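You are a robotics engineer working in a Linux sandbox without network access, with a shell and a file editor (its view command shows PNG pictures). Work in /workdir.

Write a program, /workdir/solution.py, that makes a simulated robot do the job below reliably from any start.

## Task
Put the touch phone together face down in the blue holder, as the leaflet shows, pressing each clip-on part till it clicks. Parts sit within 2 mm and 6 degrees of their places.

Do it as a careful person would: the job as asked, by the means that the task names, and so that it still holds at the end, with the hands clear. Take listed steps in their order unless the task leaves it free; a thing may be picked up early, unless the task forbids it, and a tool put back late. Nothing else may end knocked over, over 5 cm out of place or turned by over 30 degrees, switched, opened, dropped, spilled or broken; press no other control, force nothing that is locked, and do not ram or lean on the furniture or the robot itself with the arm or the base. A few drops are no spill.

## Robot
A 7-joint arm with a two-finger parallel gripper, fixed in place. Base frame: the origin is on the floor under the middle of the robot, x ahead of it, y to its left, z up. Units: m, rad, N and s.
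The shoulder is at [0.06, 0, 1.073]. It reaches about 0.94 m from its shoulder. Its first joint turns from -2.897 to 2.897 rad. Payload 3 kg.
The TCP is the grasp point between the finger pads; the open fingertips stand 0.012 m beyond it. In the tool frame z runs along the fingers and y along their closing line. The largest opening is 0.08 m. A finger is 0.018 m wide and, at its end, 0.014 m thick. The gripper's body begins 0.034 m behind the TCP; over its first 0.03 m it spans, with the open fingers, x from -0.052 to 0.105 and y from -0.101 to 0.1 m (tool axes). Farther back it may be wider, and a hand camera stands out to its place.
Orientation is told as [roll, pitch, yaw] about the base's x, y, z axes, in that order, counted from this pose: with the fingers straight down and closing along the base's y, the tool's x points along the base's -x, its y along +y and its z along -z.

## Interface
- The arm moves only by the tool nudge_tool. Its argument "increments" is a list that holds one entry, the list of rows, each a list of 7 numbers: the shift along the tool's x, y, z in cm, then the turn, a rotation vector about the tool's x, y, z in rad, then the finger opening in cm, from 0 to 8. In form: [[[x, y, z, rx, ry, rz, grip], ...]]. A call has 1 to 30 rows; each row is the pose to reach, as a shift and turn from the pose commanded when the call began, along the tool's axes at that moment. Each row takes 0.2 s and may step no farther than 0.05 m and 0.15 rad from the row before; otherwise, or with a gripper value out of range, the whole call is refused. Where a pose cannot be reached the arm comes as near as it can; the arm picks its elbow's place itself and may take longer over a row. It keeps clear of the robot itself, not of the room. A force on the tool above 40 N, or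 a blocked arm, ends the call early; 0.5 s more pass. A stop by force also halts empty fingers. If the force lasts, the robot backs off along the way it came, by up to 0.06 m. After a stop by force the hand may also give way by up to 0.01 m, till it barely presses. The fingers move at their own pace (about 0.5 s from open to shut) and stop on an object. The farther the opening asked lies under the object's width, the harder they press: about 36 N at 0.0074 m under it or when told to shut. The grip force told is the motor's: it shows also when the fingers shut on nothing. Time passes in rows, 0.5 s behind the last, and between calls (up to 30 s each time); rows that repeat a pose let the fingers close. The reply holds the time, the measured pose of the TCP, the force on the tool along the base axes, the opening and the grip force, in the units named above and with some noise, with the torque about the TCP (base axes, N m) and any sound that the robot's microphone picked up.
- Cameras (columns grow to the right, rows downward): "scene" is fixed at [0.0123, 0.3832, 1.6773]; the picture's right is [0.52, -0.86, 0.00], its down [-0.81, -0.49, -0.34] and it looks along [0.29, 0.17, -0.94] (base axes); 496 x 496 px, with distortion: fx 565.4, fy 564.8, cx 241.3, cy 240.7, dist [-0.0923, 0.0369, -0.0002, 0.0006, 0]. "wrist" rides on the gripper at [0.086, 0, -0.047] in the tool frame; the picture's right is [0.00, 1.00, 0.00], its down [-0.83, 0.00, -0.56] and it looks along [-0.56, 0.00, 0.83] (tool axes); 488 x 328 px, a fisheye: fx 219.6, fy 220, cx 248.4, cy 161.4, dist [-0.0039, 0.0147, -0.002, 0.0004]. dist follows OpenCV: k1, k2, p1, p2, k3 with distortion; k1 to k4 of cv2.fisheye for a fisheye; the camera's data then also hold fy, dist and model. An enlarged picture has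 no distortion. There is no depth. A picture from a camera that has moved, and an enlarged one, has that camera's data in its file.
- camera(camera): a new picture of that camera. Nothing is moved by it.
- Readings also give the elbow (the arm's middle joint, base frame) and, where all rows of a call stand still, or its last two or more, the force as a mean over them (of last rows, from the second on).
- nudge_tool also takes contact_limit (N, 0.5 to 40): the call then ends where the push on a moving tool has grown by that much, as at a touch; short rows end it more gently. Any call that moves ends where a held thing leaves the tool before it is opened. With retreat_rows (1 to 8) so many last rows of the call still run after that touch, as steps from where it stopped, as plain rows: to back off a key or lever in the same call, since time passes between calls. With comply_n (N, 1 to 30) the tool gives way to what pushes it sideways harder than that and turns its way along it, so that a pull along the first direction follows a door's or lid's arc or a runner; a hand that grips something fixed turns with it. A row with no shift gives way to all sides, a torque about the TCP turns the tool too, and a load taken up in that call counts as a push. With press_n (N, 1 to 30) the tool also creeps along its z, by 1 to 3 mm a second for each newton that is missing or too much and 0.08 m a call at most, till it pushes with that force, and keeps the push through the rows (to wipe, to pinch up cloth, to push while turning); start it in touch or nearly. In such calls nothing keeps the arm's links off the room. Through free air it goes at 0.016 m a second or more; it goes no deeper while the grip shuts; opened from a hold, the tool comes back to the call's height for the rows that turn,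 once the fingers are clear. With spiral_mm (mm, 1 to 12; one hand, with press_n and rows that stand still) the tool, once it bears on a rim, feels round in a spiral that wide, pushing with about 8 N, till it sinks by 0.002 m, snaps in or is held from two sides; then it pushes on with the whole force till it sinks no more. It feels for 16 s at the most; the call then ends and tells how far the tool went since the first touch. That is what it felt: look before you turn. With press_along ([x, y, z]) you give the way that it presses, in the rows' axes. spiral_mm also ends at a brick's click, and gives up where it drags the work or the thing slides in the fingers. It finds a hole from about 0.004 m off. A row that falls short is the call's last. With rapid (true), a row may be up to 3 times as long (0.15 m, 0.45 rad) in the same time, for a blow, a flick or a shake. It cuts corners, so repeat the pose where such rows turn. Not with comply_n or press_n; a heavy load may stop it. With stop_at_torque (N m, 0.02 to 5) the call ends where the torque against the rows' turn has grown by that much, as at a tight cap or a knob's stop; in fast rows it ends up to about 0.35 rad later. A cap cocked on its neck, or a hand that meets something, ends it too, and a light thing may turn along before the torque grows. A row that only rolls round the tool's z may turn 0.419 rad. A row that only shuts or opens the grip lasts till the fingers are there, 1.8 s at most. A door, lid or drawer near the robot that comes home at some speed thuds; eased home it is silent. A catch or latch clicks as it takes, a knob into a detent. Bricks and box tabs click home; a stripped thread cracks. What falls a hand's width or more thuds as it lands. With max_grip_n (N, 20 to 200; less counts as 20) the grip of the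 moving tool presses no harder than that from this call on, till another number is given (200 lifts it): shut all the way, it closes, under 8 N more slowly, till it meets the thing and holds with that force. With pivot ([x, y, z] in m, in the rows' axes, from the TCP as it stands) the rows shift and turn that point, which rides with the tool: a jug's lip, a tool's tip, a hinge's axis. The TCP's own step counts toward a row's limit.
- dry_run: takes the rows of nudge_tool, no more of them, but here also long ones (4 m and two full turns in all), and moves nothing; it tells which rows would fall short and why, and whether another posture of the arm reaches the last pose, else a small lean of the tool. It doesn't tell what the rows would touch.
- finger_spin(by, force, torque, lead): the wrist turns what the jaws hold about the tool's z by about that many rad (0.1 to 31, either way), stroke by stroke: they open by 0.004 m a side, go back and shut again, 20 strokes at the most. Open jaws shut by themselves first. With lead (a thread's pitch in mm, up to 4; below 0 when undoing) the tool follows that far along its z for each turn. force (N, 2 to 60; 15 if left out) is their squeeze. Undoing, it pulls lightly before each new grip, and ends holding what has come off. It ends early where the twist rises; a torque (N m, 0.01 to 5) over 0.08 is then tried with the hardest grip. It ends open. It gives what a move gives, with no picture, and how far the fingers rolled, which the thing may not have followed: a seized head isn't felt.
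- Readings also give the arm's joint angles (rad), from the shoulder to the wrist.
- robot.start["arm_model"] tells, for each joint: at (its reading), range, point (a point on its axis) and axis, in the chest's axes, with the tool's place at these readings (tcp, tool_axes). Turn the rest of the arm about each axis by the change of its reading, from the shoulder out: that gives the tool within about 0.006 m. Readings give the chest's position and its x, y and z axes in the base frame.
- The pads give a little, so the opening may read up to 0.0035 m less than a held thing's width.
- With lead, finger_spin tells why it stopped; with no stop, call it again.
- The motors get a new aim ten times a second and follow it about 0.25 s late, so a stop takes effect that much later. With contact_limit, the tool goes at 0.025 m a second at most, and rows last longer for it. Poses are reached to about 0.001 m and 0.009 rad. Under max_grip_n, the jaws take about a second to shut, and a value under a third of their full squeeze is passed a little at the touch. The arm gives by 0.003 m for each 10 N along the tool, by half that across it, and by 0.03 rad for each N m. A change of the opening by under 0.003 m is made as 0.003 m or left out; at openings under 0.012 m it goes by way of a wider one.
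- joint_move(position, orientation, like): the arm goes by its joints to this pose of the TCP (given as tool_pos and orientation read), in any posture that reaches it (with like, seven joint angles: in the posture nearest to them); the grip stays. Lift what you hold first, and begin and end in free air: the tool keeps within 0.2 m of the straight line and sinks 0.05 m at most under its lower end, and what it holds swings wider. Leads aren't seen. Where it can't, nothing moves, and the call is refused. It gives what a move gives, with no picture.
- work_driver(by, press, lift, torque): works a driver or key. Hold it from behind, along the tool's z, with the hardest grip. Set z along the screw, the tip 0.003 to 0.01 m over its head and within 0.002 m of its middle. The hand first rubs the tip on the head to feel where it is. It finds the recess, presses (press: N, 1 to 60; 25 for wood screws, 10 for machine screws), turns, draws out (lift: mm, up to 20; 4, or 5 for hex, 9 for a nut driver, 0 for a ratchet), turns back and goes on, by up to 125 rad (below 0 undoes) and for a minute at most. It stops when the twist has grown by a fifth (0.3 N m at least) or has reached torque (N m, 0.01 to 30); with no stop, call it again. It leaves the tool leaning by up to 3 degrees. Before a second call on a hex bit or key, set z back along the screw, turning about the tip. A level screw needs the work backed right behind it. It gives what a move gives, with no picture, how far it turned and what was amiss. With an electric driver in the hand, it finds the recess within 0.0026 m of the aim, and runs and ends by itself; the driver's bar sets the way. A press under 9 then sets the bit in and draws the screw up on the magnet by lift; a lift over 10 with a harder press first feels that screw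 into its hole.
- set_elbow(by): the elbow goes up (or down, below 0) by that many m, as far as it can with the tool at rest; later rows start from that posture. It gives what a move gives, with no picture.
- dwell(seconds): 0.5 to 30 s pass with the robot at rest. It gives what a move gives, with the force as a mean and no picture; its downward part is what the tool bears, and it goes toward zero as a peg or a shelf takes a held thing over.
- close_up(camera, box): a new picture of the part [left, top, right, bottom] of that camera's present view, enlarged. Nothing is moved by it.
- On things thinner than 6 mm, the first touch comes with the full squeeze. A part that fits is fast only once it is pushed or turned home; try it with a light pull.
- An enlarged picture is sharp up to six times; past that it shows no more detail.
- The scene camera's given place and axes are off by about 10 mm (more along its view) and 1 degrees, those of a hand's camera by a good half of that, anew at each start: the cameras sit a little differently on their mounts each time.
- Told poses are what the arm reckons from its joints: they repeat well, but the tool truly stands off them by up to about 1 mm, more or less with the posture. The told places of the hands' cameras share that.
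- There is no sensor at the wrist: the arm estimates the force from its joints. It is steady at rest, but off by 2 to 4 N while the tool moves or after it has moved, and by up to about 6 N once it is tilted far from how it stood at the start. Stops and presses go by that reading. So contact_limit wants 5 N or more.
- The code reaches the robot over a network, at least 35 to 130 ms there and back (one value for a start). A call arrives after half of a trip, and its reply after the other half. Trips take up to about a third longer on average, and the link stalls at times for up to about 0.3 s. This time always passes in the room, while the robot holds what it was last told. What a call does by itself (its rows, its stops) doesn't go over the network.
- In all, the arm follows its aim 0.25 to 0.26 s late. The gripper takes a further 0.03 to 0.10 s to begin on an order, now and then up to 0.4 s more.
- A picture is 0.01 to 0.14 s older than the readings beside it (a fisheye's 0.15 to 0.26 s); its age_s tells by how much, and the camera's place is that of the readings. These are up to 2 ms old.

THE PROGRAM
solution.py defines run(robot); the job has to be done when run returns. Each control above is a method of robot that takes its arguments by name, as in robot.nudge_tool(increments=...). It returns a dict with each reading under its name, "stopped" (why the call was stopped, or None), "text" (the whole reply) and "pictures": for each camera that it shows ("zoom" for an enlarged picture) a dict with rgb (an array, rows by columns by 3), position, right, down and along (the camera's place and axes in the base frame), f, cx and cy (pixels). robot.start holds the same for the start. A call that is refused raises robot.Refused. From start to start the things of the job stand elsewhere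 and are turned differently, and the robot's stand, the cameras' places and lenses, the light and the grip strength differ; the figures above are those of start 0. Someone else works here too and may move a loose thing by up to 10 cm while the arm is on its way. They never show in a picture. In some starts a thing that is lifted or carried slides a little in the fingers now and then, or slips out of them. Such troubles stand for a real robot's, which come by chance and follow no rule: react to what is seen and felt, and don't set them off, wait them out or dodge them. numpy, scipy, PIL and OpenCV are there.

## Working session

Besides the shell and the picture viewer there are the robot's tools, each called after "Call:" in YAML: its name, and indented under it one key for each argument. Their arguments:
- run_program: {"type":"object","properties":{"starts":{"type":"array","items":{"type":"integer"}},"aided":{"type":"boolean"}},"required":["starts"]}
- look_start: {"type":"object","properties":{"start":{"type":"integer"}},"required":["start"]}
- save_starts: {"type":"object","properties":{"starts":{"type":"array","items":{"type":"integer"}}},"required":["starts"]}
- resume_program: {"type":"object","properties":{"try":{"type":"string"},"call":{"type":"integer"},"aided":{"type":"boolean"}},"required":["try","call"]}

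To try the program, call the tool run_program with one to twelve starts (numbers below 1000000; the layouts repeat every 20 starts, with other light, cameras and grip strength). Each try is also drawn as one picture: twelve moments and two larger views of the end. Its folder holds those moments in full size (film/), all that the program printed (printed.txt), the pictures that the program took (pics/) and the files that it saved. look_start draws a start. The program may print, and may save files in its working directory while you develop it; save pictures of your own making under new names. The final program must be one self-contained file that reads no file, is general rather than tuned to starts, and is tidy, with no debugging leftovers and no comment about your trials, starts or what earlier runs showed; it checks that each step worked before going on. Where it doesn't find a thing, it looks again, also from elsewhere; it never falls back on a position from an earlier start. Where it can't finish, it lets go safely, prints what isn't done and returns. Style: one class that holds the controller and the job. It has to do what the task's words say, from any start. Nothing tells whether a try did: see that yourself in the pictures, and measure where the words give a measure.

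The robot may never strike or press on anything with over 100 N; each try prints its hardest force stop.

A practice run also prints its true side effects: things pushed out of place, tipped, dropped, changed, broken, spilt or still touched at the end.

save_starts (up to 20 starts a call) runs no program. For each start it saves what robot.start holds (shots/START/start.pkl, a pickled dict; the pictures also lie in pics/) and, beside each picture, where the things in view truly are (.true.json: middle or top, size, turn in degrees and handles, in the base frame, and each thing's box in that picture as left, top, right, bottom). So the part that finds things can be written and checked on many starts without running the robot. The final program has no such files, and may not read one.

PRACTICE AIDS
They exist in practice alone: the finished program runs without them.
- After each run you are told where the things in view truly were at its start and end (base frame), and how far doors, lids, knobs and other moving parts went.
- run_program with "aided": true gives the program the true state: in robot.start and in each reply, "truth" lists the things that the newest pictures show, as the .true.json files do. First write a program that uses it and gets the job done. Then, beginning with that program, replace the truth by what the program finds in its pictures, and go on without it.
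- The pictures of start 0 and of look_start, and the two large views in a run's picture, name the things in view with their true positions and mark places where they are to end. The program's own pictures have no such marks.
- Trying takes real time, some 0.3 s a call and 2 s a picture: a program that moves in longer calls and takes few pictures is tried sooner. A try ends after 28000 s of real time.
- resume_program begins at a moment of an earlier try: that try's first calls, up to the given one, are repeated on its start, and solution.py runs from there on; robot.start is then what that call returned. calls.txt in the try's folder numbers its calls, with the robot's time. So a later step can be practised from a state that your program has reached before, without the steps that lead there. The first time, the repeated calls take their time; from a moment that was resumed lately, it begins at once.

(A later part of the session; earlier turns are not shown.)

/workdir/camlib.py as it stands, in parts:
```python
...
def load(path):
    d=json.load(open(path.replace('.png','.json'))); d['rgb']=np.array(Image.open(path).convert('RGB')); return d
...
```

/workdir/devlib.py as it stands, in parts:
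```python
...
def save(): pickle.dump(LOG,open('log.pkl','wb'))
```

View /tmp/m.png

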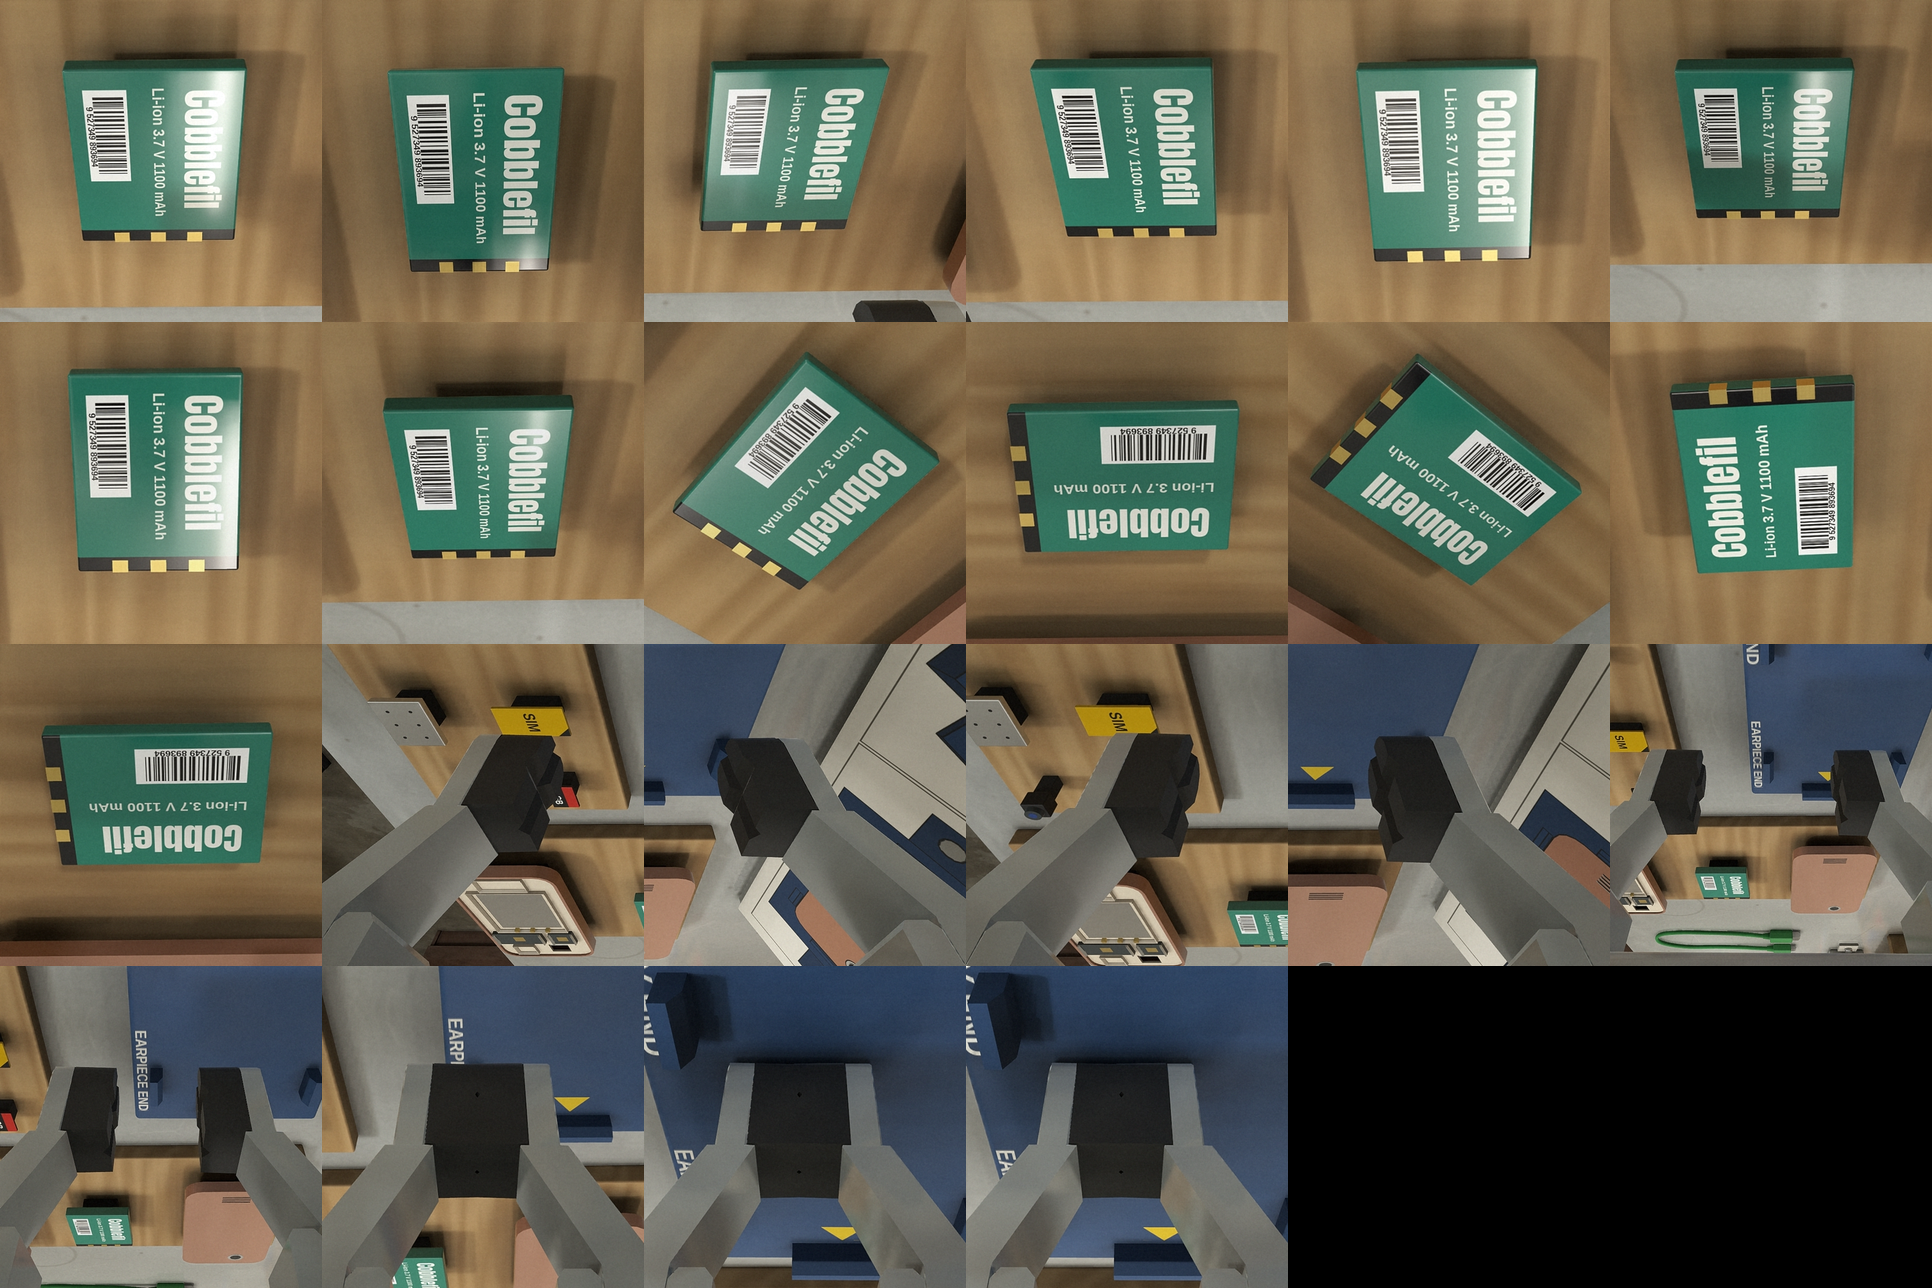

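```bash
cd /workdir; grep dict_keys runs/005_start16/printed.txt; cat > ba0.py <<'E'
import pickle,numpy as np,cv2
from scipy.spatial.transform import Rotation as Rot
from scipy.optimize import least_squares
np.set_printoptions(suppress=True,precision=3,linewidth=160)
L=pickle.load(open('runs/005_start16/log.pkl','rb'))
def cam(z,d):
    A=np.array([z['right'],z['down'],z['along']]).T
    u,_,vt=np.linalg.svd(A);A=u@vt
    return z['position']+A@d[:3],A@Rot.from_rotvec(d[3:6]).as_matrix()
def proj(z,d,P):
    o,A=cam(z,d); c=(P-o)@A
    return c[:,:2]/c[:,2:]*z['f']+[z['cx'],z['cy']]
def back(z,d,px,h):
    o,A=cam(z,d); r=np.c_[(px-[z['cx'],z['cy']])/z['f'],np.ones(len(px))]@A.T
    return o+r*((h-o[2])/r[:,2])[:,None]
def ortho(z,d,c,yaw,size,res):
    u=(np.arange(int(size[0]/res))+.5)*res-size[0]/2; v=size[1]/2-(np.arange(int(size[1]/res))+.5)*res
    U,V=np.meshgrid(u,v); cs,sn=np.cos(yaw),np.sin(yaw)
    P=np.stack([c[0]+cs*U-sn*V,c[1]+sn*U+cs*V,np.full(U.shape,c[2])],-1)
    px=proj(z,d,P.reshape(-1,3)).reshape(*U.shape,2).astype(np.float32)
    return cv2.remap(z['rgb'],px[...,0],px[...,1],cv2.INTER_CUBIC),px
if __name__=='__main__':
    B=L[:13]; d=np.zeros(6); c=np.array([.437,.408,.761]); 
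    sift=cv2.SIFT_create()
    for it in range(3):
        O=[ortho(z,d,c,0,(.08,.08),.00015) for z in B]
        G=[cv2.cvtColor(o[0],cv2.COLOR_RGB2GRAY) for o in O]
        p0=cv2.goodFeaturesToTrack(G[0],150,0.1,6)
        P0=back(B[0],d,O[0][1][p0[:,0,1].astype(int),p0[:,0,0].astype(int)],c[2])
        loc=(P0[:,:2]-c[:2])@np.array([[.719,.695],[-.695,.719]]); p0=p0[(abs(loc[:,0])<.021)&(abs(loc[:,1])<.017)]
        obs=[]
        k0,d0=sift.detectAndCompute(G[0],None)
        for i,g in enumerate(G):
            k,dd=sift.detectAndCompute(g,None); m=cv2.BFMatcher(crossCheck=True).match(d0,dd)
            H,_=cv2.findHomography(np.float32([k0[x.queryIdx].pt for x in m]),np.float32([k[x.trainIdx].pt for x in m]),cv2.RANSAC,1.5)
            gw=cv2.warpPerspective(g,H,g.shape[::-1],flags=cv2.WARP_INVERSE_MAP|cv2.INTER_CUBIC)
            nz=lambda a:np.clip(128+(a.astype(float)-cv2.GaussianBlur(a.astype(float),(0,0),6)),0,255).astype(np.uint8)
            p1,st,er=cv2.calcOpticalFlowPyrLK(nz(G[0]),nz(gw),p0,None,winSize=(17,17),maxLevel=0)
            ok=np.linalg.norm(p1-p0,axis=2).ravel()<1
            q=cv2.perspectiveTransform(p1,H)
            px=cv2.remap(O[i][1],q[...,0],q[...,1],cv2.INTER_LINEAR).reshape(-1,2)
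            obs.append((px,ok))
        def res(x,full=False):
            Ps=np.array([back(z,x[:6],o[0],x[6])[:,:2] for z,o in zip(B,obs)]); W=np.array([o[1] for o in obs])[...,None]
            m=(Ps*W).sum(0)/W.sum(0); r=(Ps-m)*W*1000
            return (r,W,m) if full else r.ravel()
        s=least_squares(res,np.r_[d,c[2]],x_scale=1e-3); d=s.x[:6]; c[2]=s.x[6]
        r,W,m=res(s.x,True)
        print(s.x*1000,np.sqrt((r**2).sum()/W.sum()),len(p0))
    for i in range(len(B)):
        mm=r[i].sum(0)/W[i].sum(); print(i,W[i].sum(),mm,np.sqrt((((r[i]-mm)*W[i])**2).sum()/W[i].sum()))
    np.save('d16.npy',d)
E
python3 ba0.py
```

```text
dict_keys(['stopped', 'text', '4.11 times; it has an f, cx and cy of its own', 'truth', 'pictures'])
[  1.651   1.673  -1.339  -0.767  -3.2    -0.594 761.605] 0.14664644828817502 112
[  1.653   1.644  -1.332  -0.938  -3.217  -0.605 761.593] 0.14614128743978705 109
[  1.652   1.64   -1.331  -0.956  -3.207  -0.612 761.59 ] 0.14601321392597852 108
0 108 [ 0.161 -0.088] 0.031537587916303254
1 108 [-0.012 -0.033] 0.038473137018588455
2 108 [-0.036  0.009] 0.01630645059844771
3 108 [-0.034 -0.181] 0.00952507603624938
4 108 [-0.046  0.071] 0.009056646423237643
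5 108 [-0.082  0.078] 0.015230598487240751
6 108 [-0.179 -0.105] 0.012900086193900432
7 108 [0.005 0.057] 0.02793904576536781
8 108 [0.193 0.207] 0.027650394135556863
9 108 [-0.013  0.129] 0.026054130760074005
10 108 [ 0.11  -0.049] 0.023218617856772816
11 108 [ 0.051 -0.075] 0.016049987388964442
12 108 [-0.119 -0.019] 0.01599483565356553
```

```bash
cd /workdir; cat > meas.py <<'E'
from ba0 import *
from PIL import Image
d=np.load('d16.npy')
def views(tag): return [z for z in L if z['tag']==tag]
def grid(z,c,yaw,h,u0,u1,v0,v1,res=0.08,step=5):
    cs,sn=np.cos(yaw),np.sin(yaw); um,vm=(u0+u1)/2000,(v0+v1)/2000
    im,_=ortho(z,d,[c[0]+cs*um-sn*vm,c[1]+sn*um+cs*vm,h],yaw,((u1-u0)/1000,(v1-v0)/1000),res/1000)
    im=np.ascontiguousarray(np.clip(im*1.25,0,255).astype(np.uint8))
    for u in range(int(np.ceil(u0)),int(u1)+1):
        x=int(round((u-u0)/res-.5)); cv2.line(im,(x,0),(x,10 if u%step==0 else 4),(255,255,0))
        if u%step==0:
            cv2.putText(im,str(u),(x-8,22),0,.38,(255,255,0))
            for v in range(int(np.ceil(v0)),int(v1)+1):
                if v%step==0: cv2.drawMarker(im,(x,int(round((v1-v)/res-.5))),(0,255,255),0,5)
    for v in range(int(np.ceil(v0)),int(v1)+1):
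        y=int(round((v1-v)/res-.5)); cv2.line(im,(0,y),(10 if v%step==0 else 4,y),(255,255,0))
        if v%step==0: cv2.putText(im,str(v),(12,y+4),0,.38,(255,255,0))
    return im
def caminfo(z,c,yaw):
    o,A=cam(z,d); cs,sn=np.cos(yaw),np.sin(yaw); q=o[:2]-c[:2]
    return np.array([cs*q[0]+sn*q[1],-sn*q[0]+cs*q[1],o[2]-0.756])*1000
E
python3 -c "
from meas import *
V=views('touch panel');c=np.array([.132,.624]);y=-np.pi/4
for z in V: print(caminfo(z,c,y))
ims=[grid(V[0],c,y,.758,-60,-25,-32,32,.07),grid(V[1],c,y,.758,-60,-25,-32,32,.07),grid(V[2],c,y,.758,30,62,-32,32,.07),grid(V[3],c,y,.758,30,62,-32,32,.07)]
Image.fromarray(np.hstack(ims)).save('/tmp/m.png')
"
```

```text
[-55.542   1.082 112.529]
[-140.54     1.232   93.022]
[ 16.311   1.935 113.721]
[-68.972   1.089  93.321]
```

View /tmp/m.png

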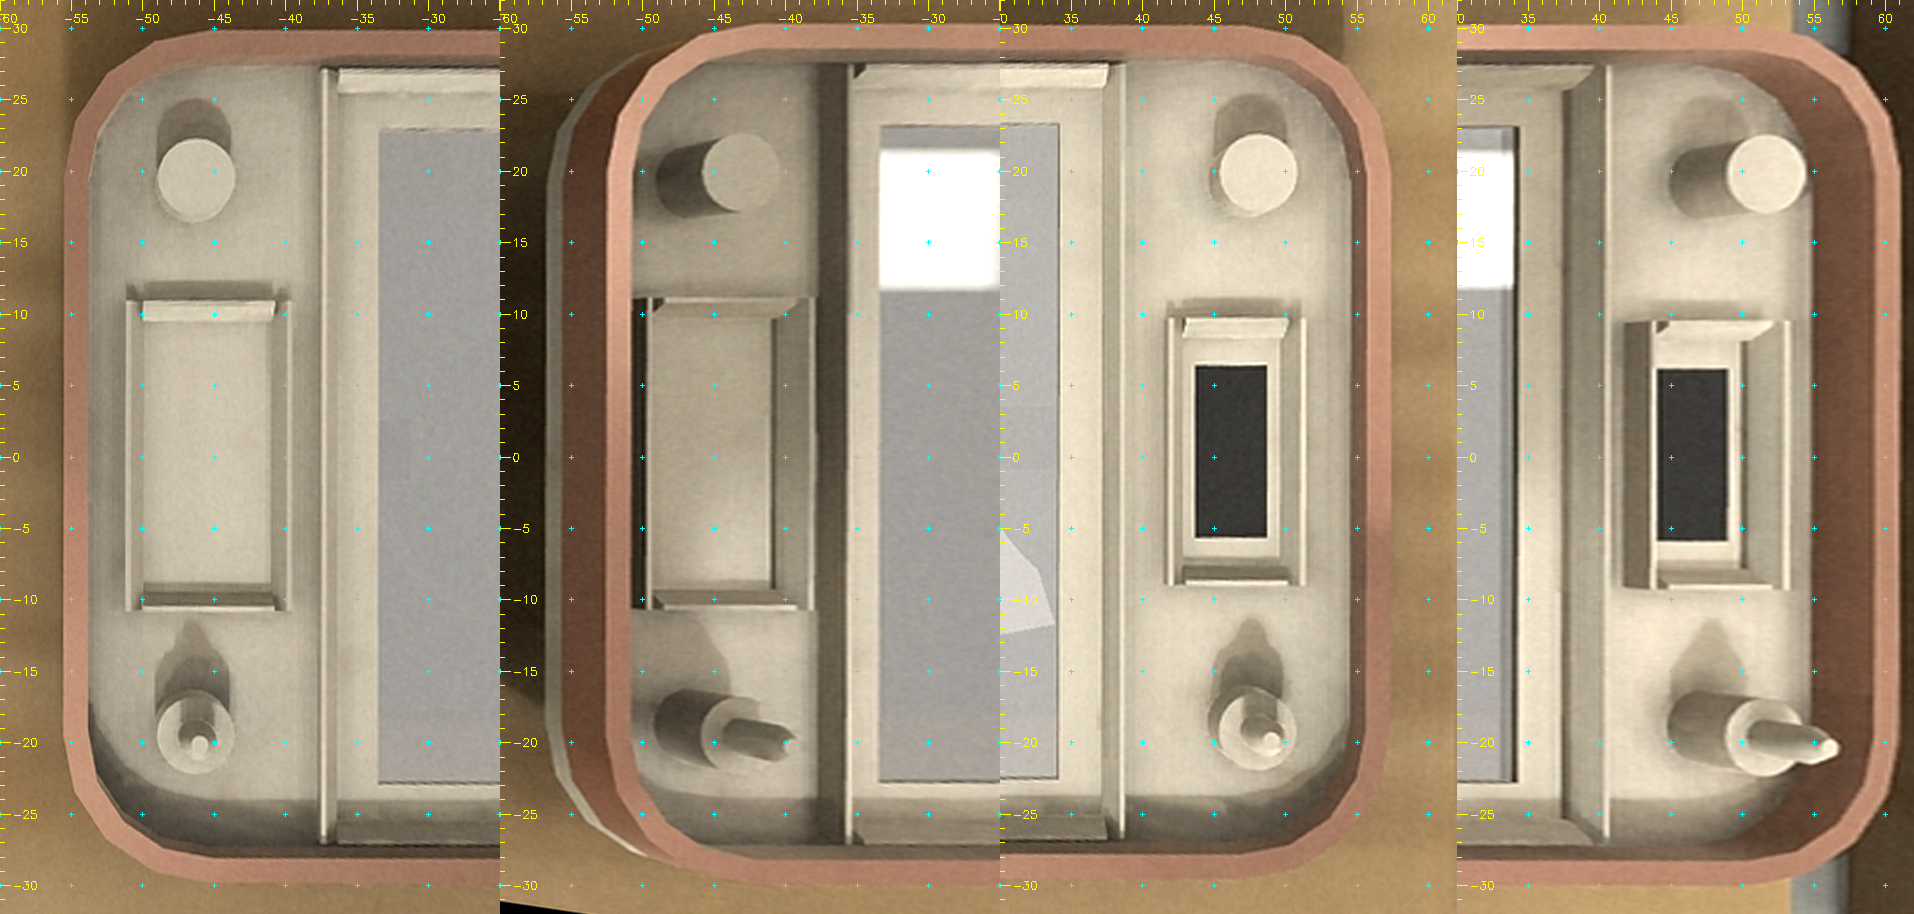

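```bash
cd /workdir; python3 -c "
from meas import *
V=views('main board');c=np.array([.248,.740]);y=-np.pi/4
for z in V: print(caminfo(z,c,y))
ims=[grid(V[0],c,y,.757,-56,0,-28,28,.08),grid(V[1],c,y,.757,-56,20,-28,28,.08)]
ims2=[grid(V[2],c,y,.757,-10,56,-28,28,.08),grid(V[3],c,y,.757,-10,56,-28,28,.08)]
Image.fromarray(np.vstack([np.hstack(ims),np.hstack(ims2)])).save('/tmp/m.png')
V=views('inner frame');c=np.array([.379,.348]);y=-np.radians(44)
for z in V: print(caminfo(z,c,y))
ims=[grid(V[0],c,y,.761,-60,-25,-32,32,.08),grid(V[1],c,y,.761,-60,-25,-32,32,.08),grid(V[2],c,y,.761,12,60,-32,32,.08),grid(V[3],c,y,.761,12,60,-32,32,.08)]
Image.fromarray(np.hstack(ims)).save('/tmp/m2.png')
"
```

```text
[-56.316 -38.871 110.228]
[-140.889  -39.289   90.724]
[ 16.586 -39.207 110.714]
[-68.41  -37.528  90.029]Traceback (most recent call last):
  File "<string>", line 7, in <module>
    Image.fromarray(np.vstack([np.hstack(ims),np.hstack(ims2)])).save('/tmp/m.png')
                    ~~~~~~~~~^^^^^^^^^^^^^^^^^^^^^^^^^^^^^^^^^^
    return _nx.concatenate(arrs, 0, dtype=dtype, casting=casting)
           ~~~~~~~~~~~~~~~^^^^^^^^^^^^^^^^^^^^^^^^^^^^^^^^^^^^^^^
ValueError: all the input array dimensions except for the concatenation axis must match exactly, but along dimension 1, the array at index 0 has size 1649 and the array at index 1 has size 1650
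```

View /tmp/m.png

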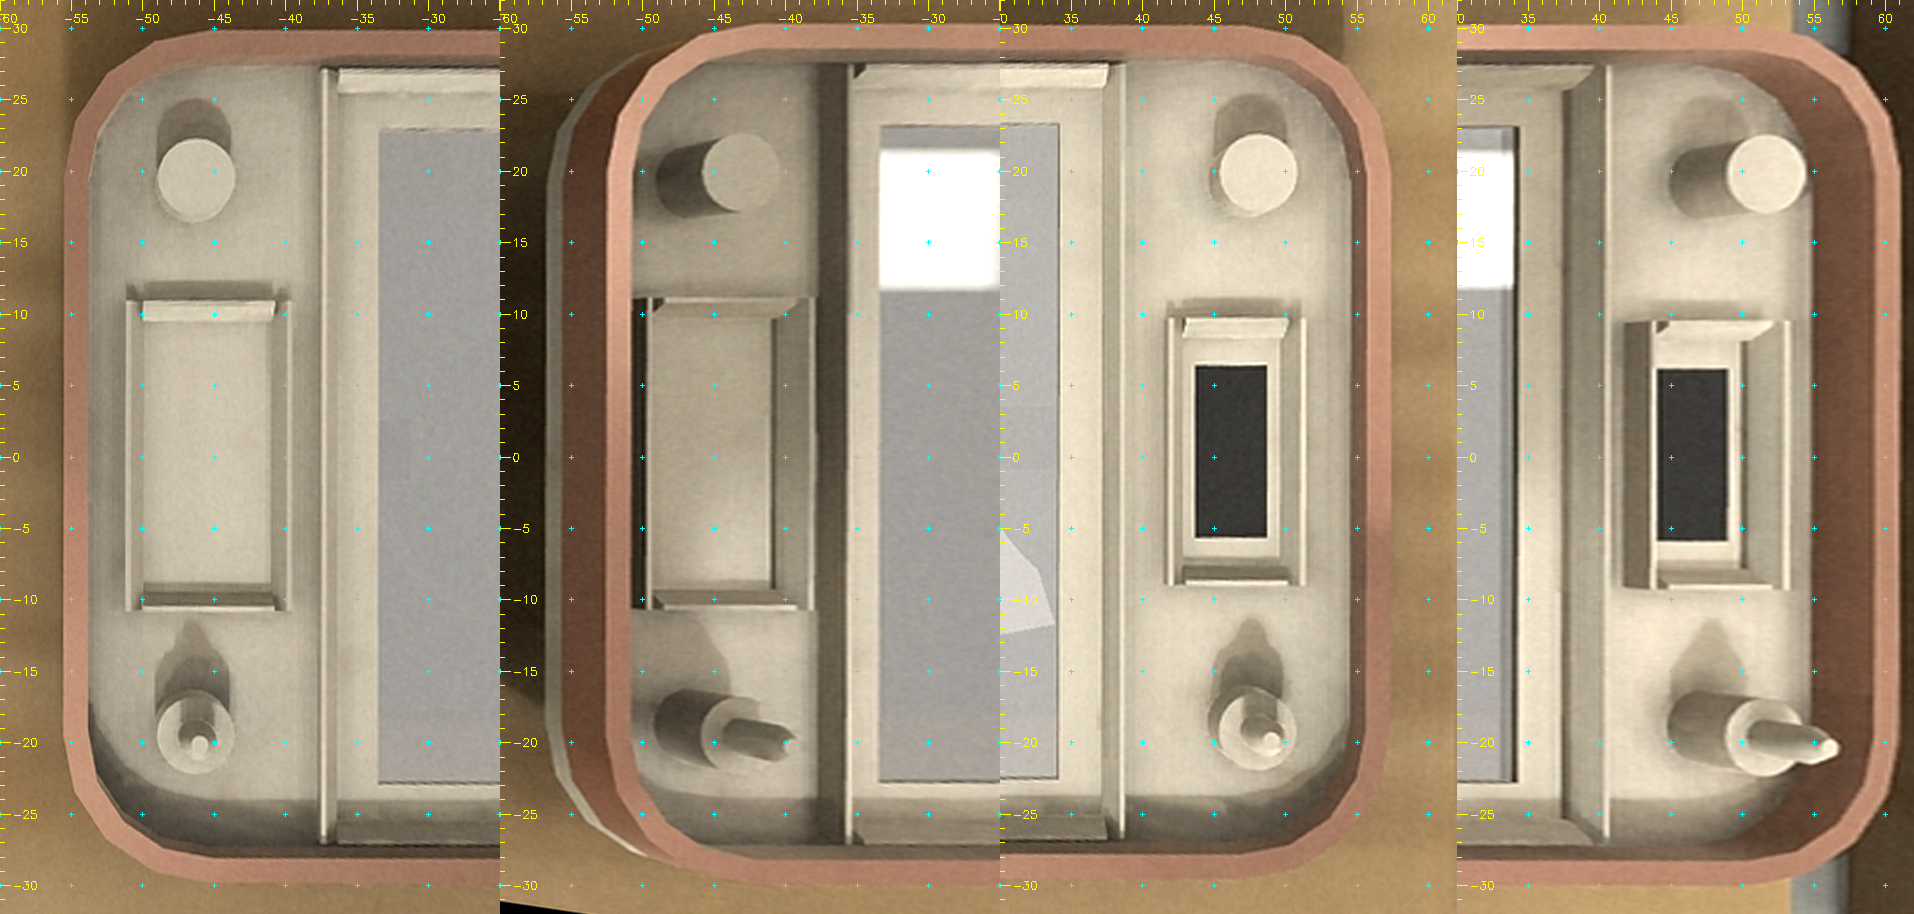

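View /tmp/m2.png

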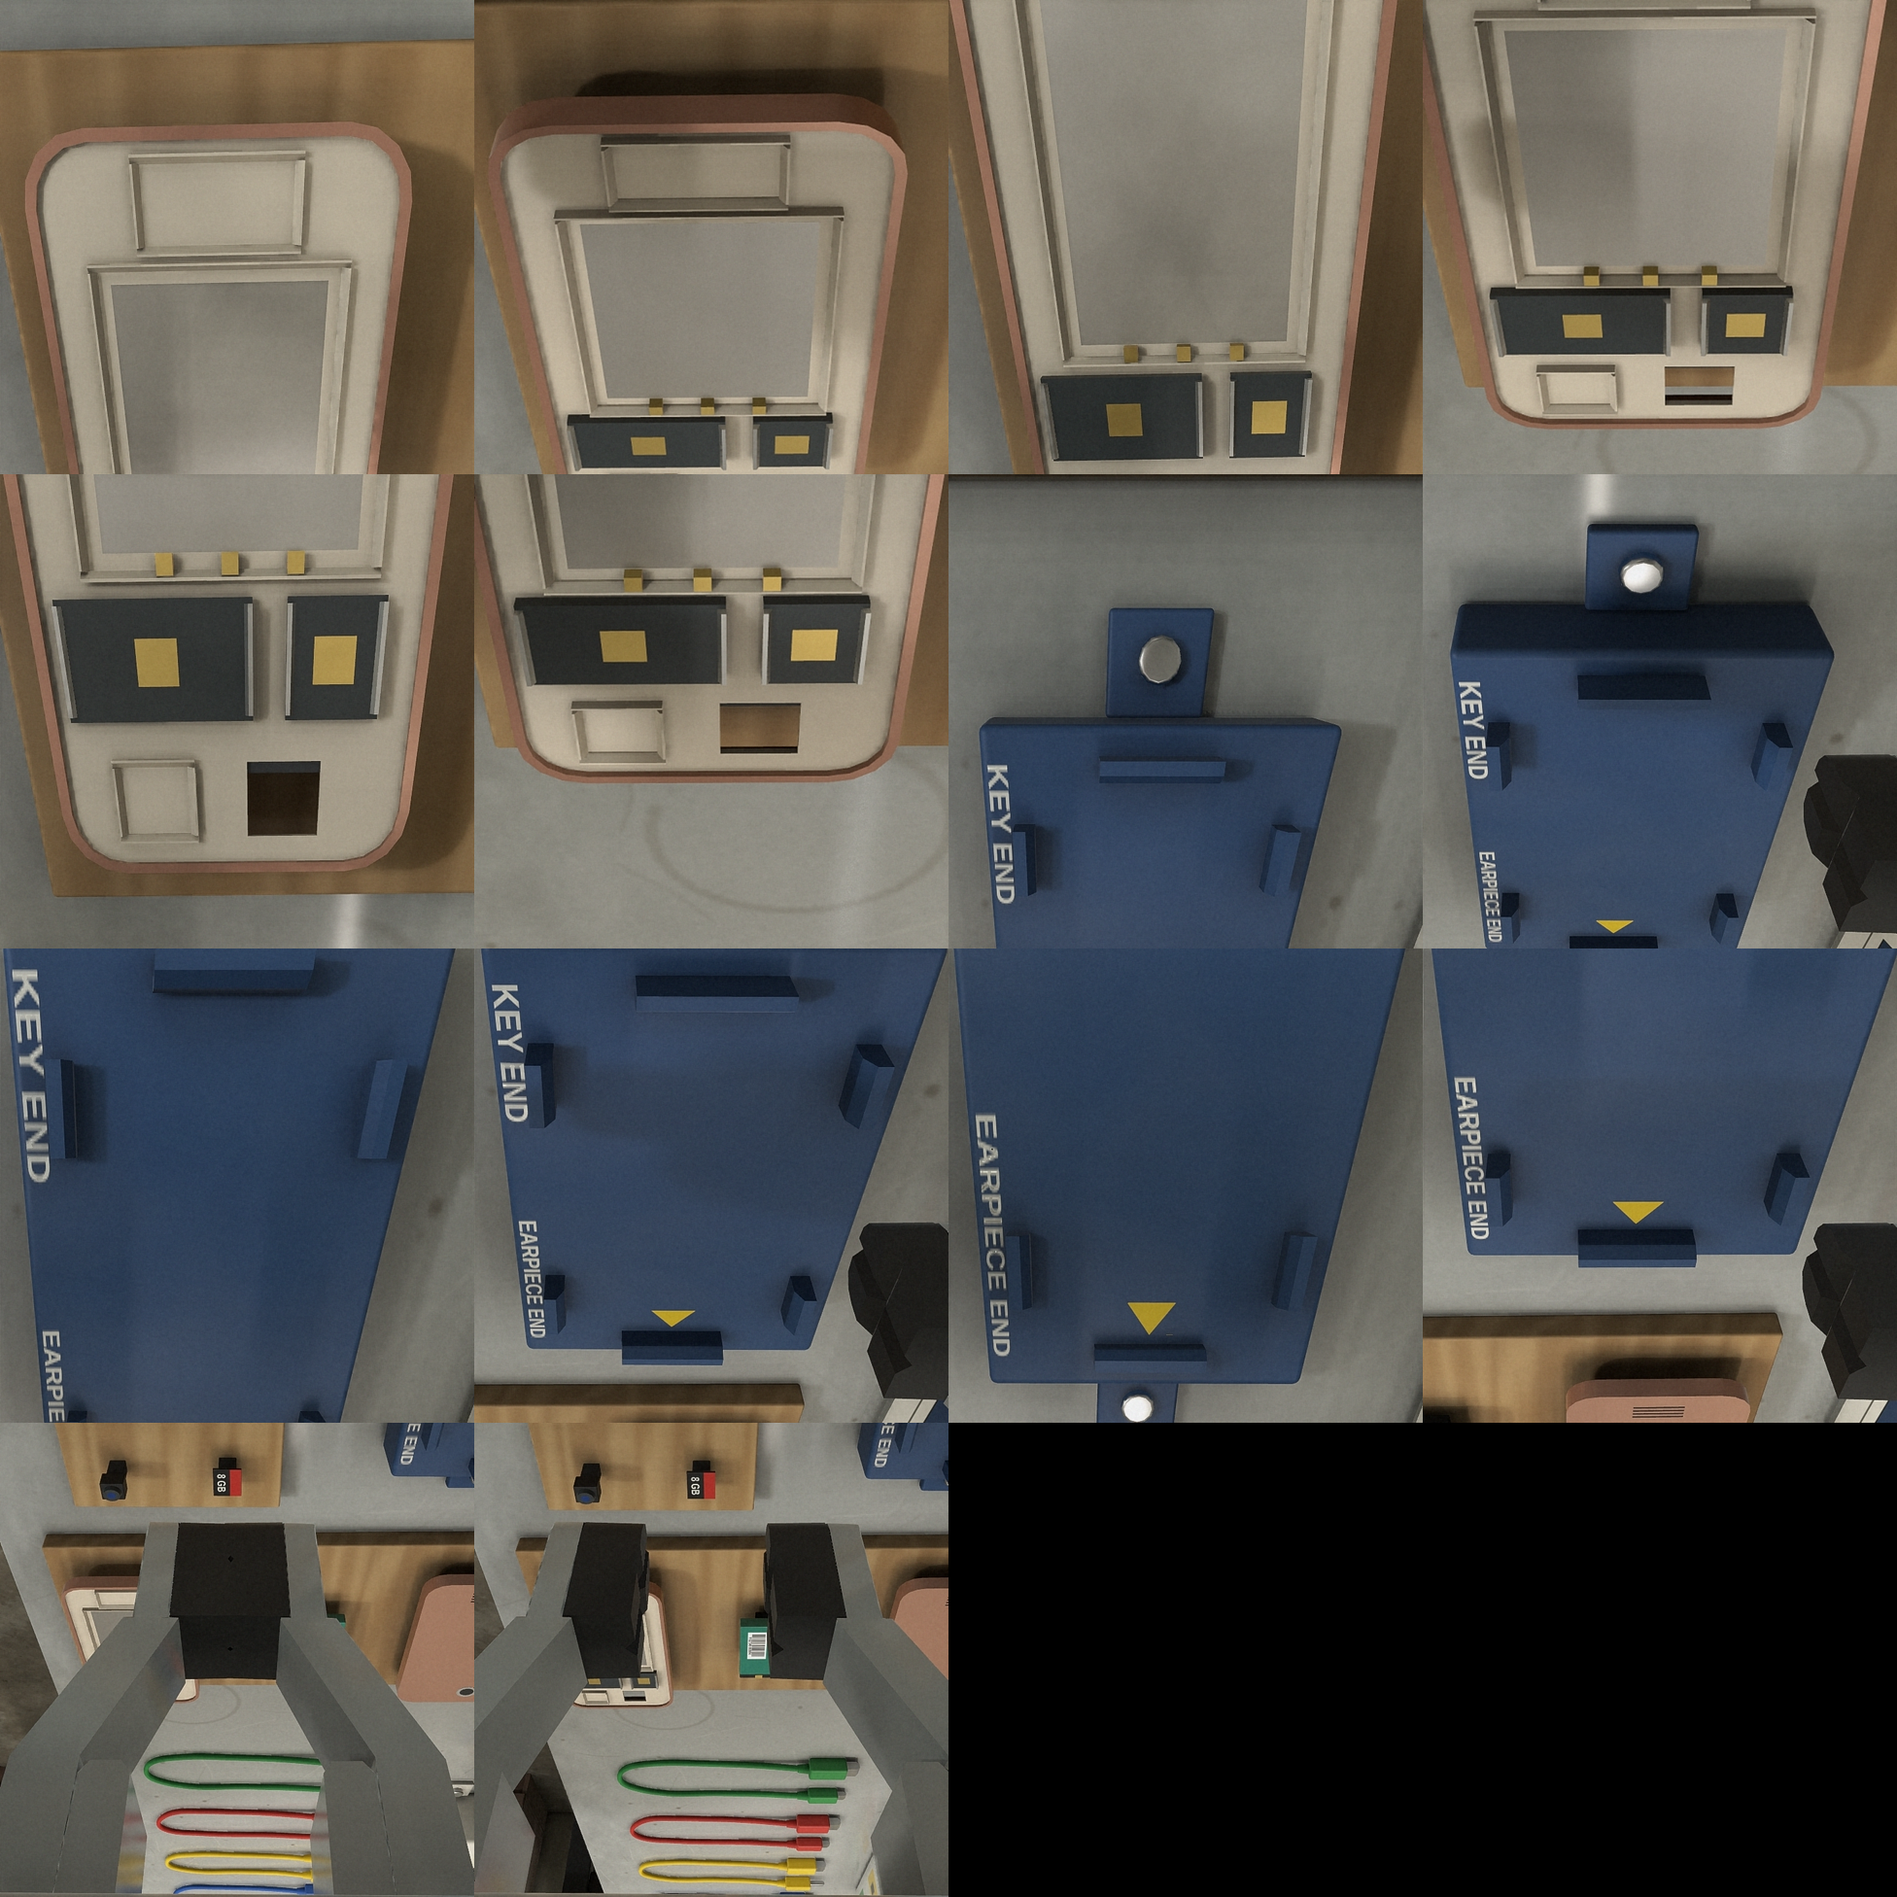

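```bash
cd /workdir; cat >> meas.py <<'E'
def tile(rows,path):
    rows=[np.hstack([np.pad(i,((0,max(j.shape[0] for j in r)-i.shape[0]),(0,2),(0,0))) for i in r]) for r in rows]
    w=max(r.shape[1] for r in rows)
    Image.fromarray(np.vstack([np.pad(r,((0,2),(0,w-r.shape[1]),(0,0))) for r in rows])).save(path)
E
python3 -c "
from meas import *
V=views('main board');c=np.array([.248,.740]);y=-np.pi/4
ims=[grid(V[0],c,y,.757,-56,0,-28,28,.08),grid(V[1],c,y,.757,-56,20,-28,28,.08)]
ims2=[grid(V[2],c,y,.757,-10,56,-28,28,.08),grid(V[3],c,y,.757,-10,56,-28,28,.08)]
tile([ims,ims2],'/tmp/a.png')
V=views('inner frame');c=np.array([.379,.348]);y=-np.radians(44)
for z in V: print(caminfo(z,c,y))
ims=[grid(V[0],c,y,.761,-60,-25,-32,32,.08),grid(V[1],c,y,.761,-60,-25,-32,32,.08),grid(V[2],c,y,.761,12,60,-32,32,.08),grid(V[3],c,y,.761,12,60,-32,32,.08)]
tile([ims],'/tmp/b.png')
"
```

```text
[-55.497   2.473 113.527]
[-140.051    4.517   91.627]
[ 16.541   1.289 112.327]
[-68.592   2.067  92.127]
```

View /tmp/a.png

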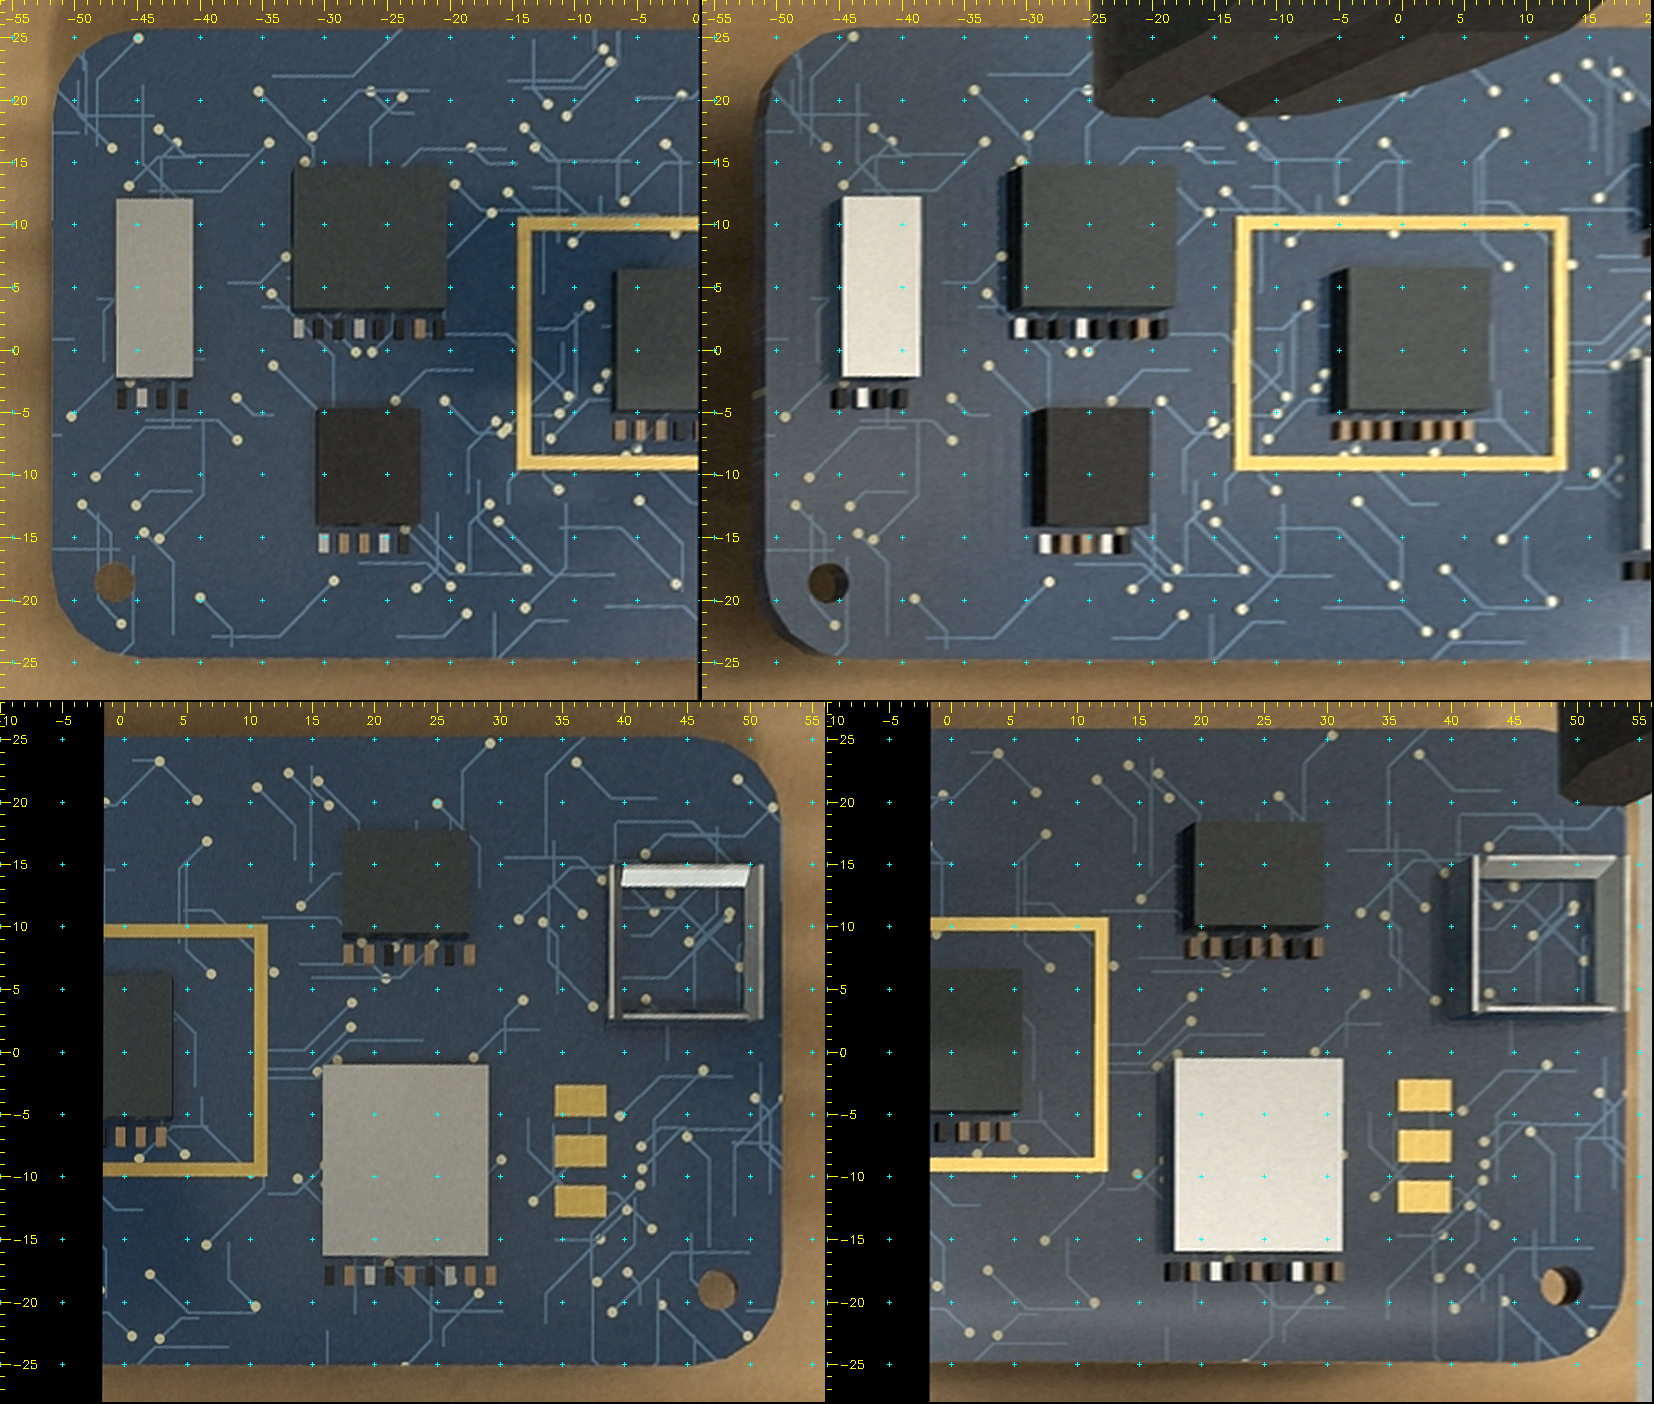

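View /tmp/b.png

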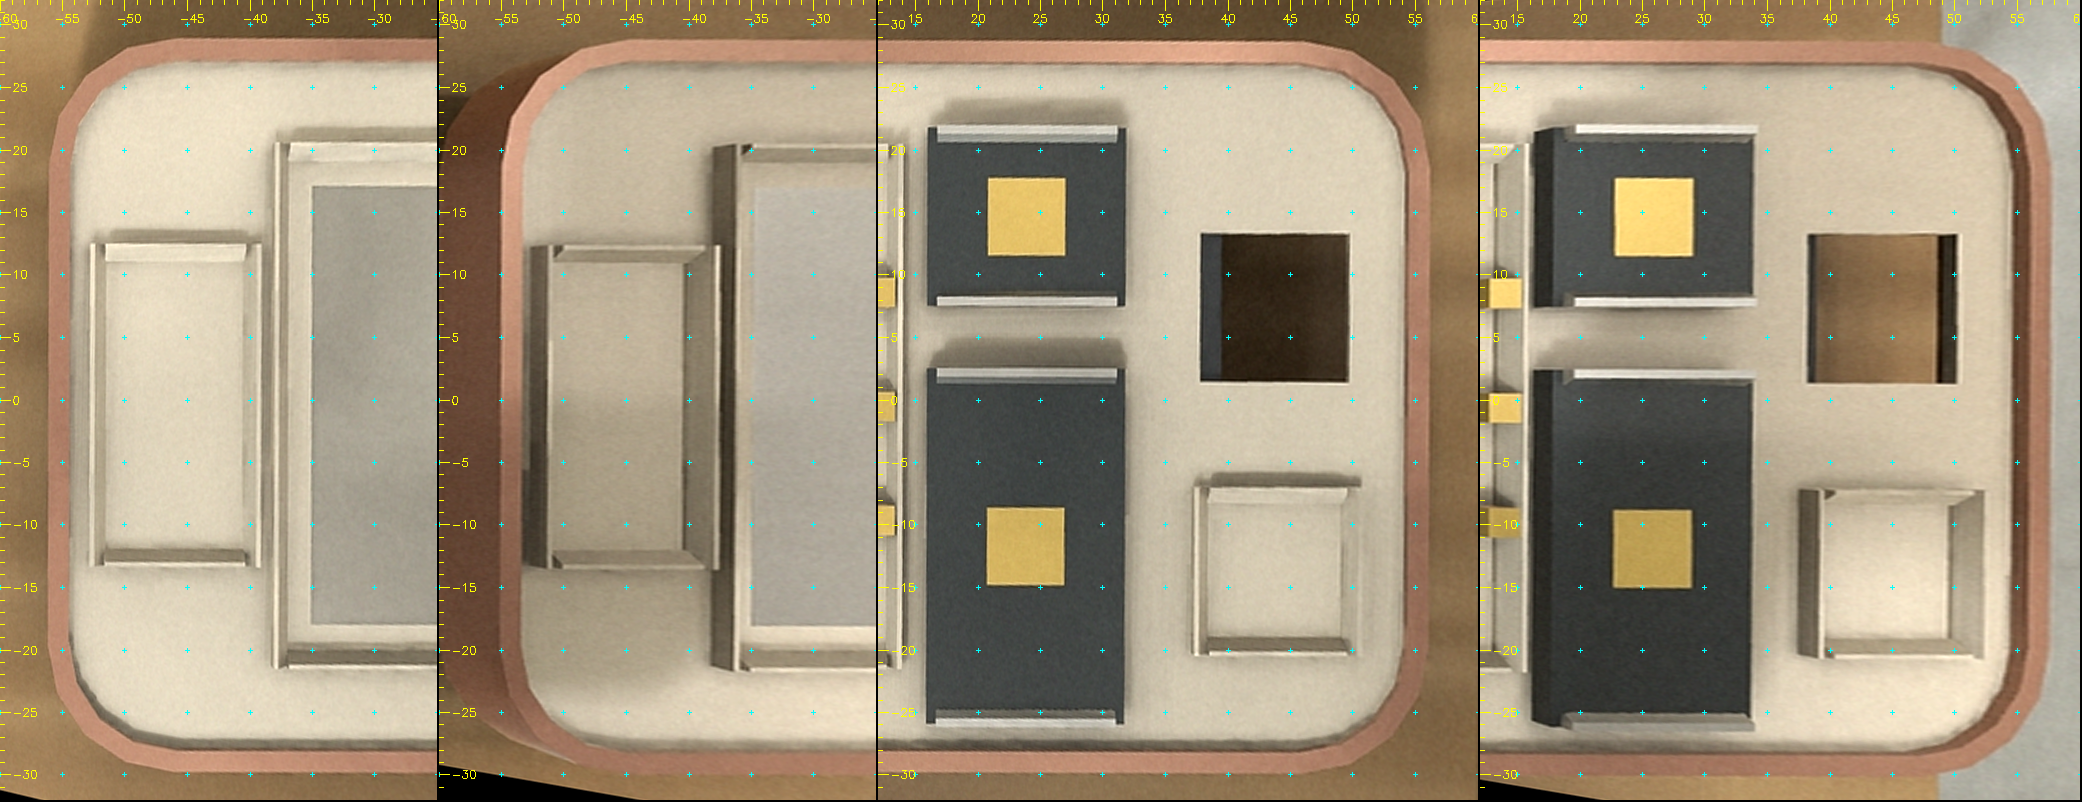

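```bash
cd /workdir; python3 -c "
from meas import *
V=views('holder');y=-np.pi/4;c=np.array([.132,.624])+np.array([[.7071,.7071],[-.7071,.7071]])@[.161,.12]
print(c)
for z in V: print(caminfo(z,c,y))
ims=[grid(V[0],c,y,.758,-95,-20,-50,50,.16),grid(V[1],c,y,.758,-95,-20,-50,50,.16),grid(V[4],c,y,.758,10,90,-50,50,.16),grid(V[5],c,y,.758,10,90,-50,50,.16)]
C={'earpiece':(.194,.537),'home button':(.228,.503),'ringer':(.226,.568),'coin motor':(.26,.534),'shield can':(.262,.469),'square camera':(.296,.435),'yellow sim card':(.293,.5),'memory card':(.327,.466)}
r=[[],[]]
for n,c in C.items():
    for k,z in enumerate(views(n)):
        print(n,caminfo(z,np.array(c),y))
        w={'shield can':14,'yellow sim card':10,'memory card':10}.get(n,9)
        r[k].append(grid(z,c,y,.757,-w,w+3,-14,14,.09))
tile([ims]+r,'/tmp/a.png')
"
```

```text
[0.331 0.595]
[-64.867  -8.812 143.322]
[-149.509   -8.754  103.232]
[-19.243  -8.464 143.321]
[-104.739   -8.534  103.723]
[ 24.927  -9.103 143.531]
[-60.048  -8.256 103.527]
earpiece [-19.339   0.656 109.33 ]
earpiece [-105.027    1.93    90.825]
home button [-19.403   1.434 110.428]
home button [-104.964    1.576   89.528]
ringer [-19.337   0.657 111.529]
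ringer [-105.32     1.647   90.729]
coin motor [-19.478   1.506 111.128]
coin motor [-104.248    1.013   91.723]
shield can [-19.759   1.663 110.215]
shield can [-104.609    1.646   91.028]
square camera [-19.826   1.576 113.427]
square camera [-104.972    0.733   92.426]
yellow sim card [-19.336   0.665 109.622]
yellow sim card [-104.759    1.939   89.022]
memory card [-19.48    1.232 109.322]
memory card [-104.529    1.847   90.334]
```

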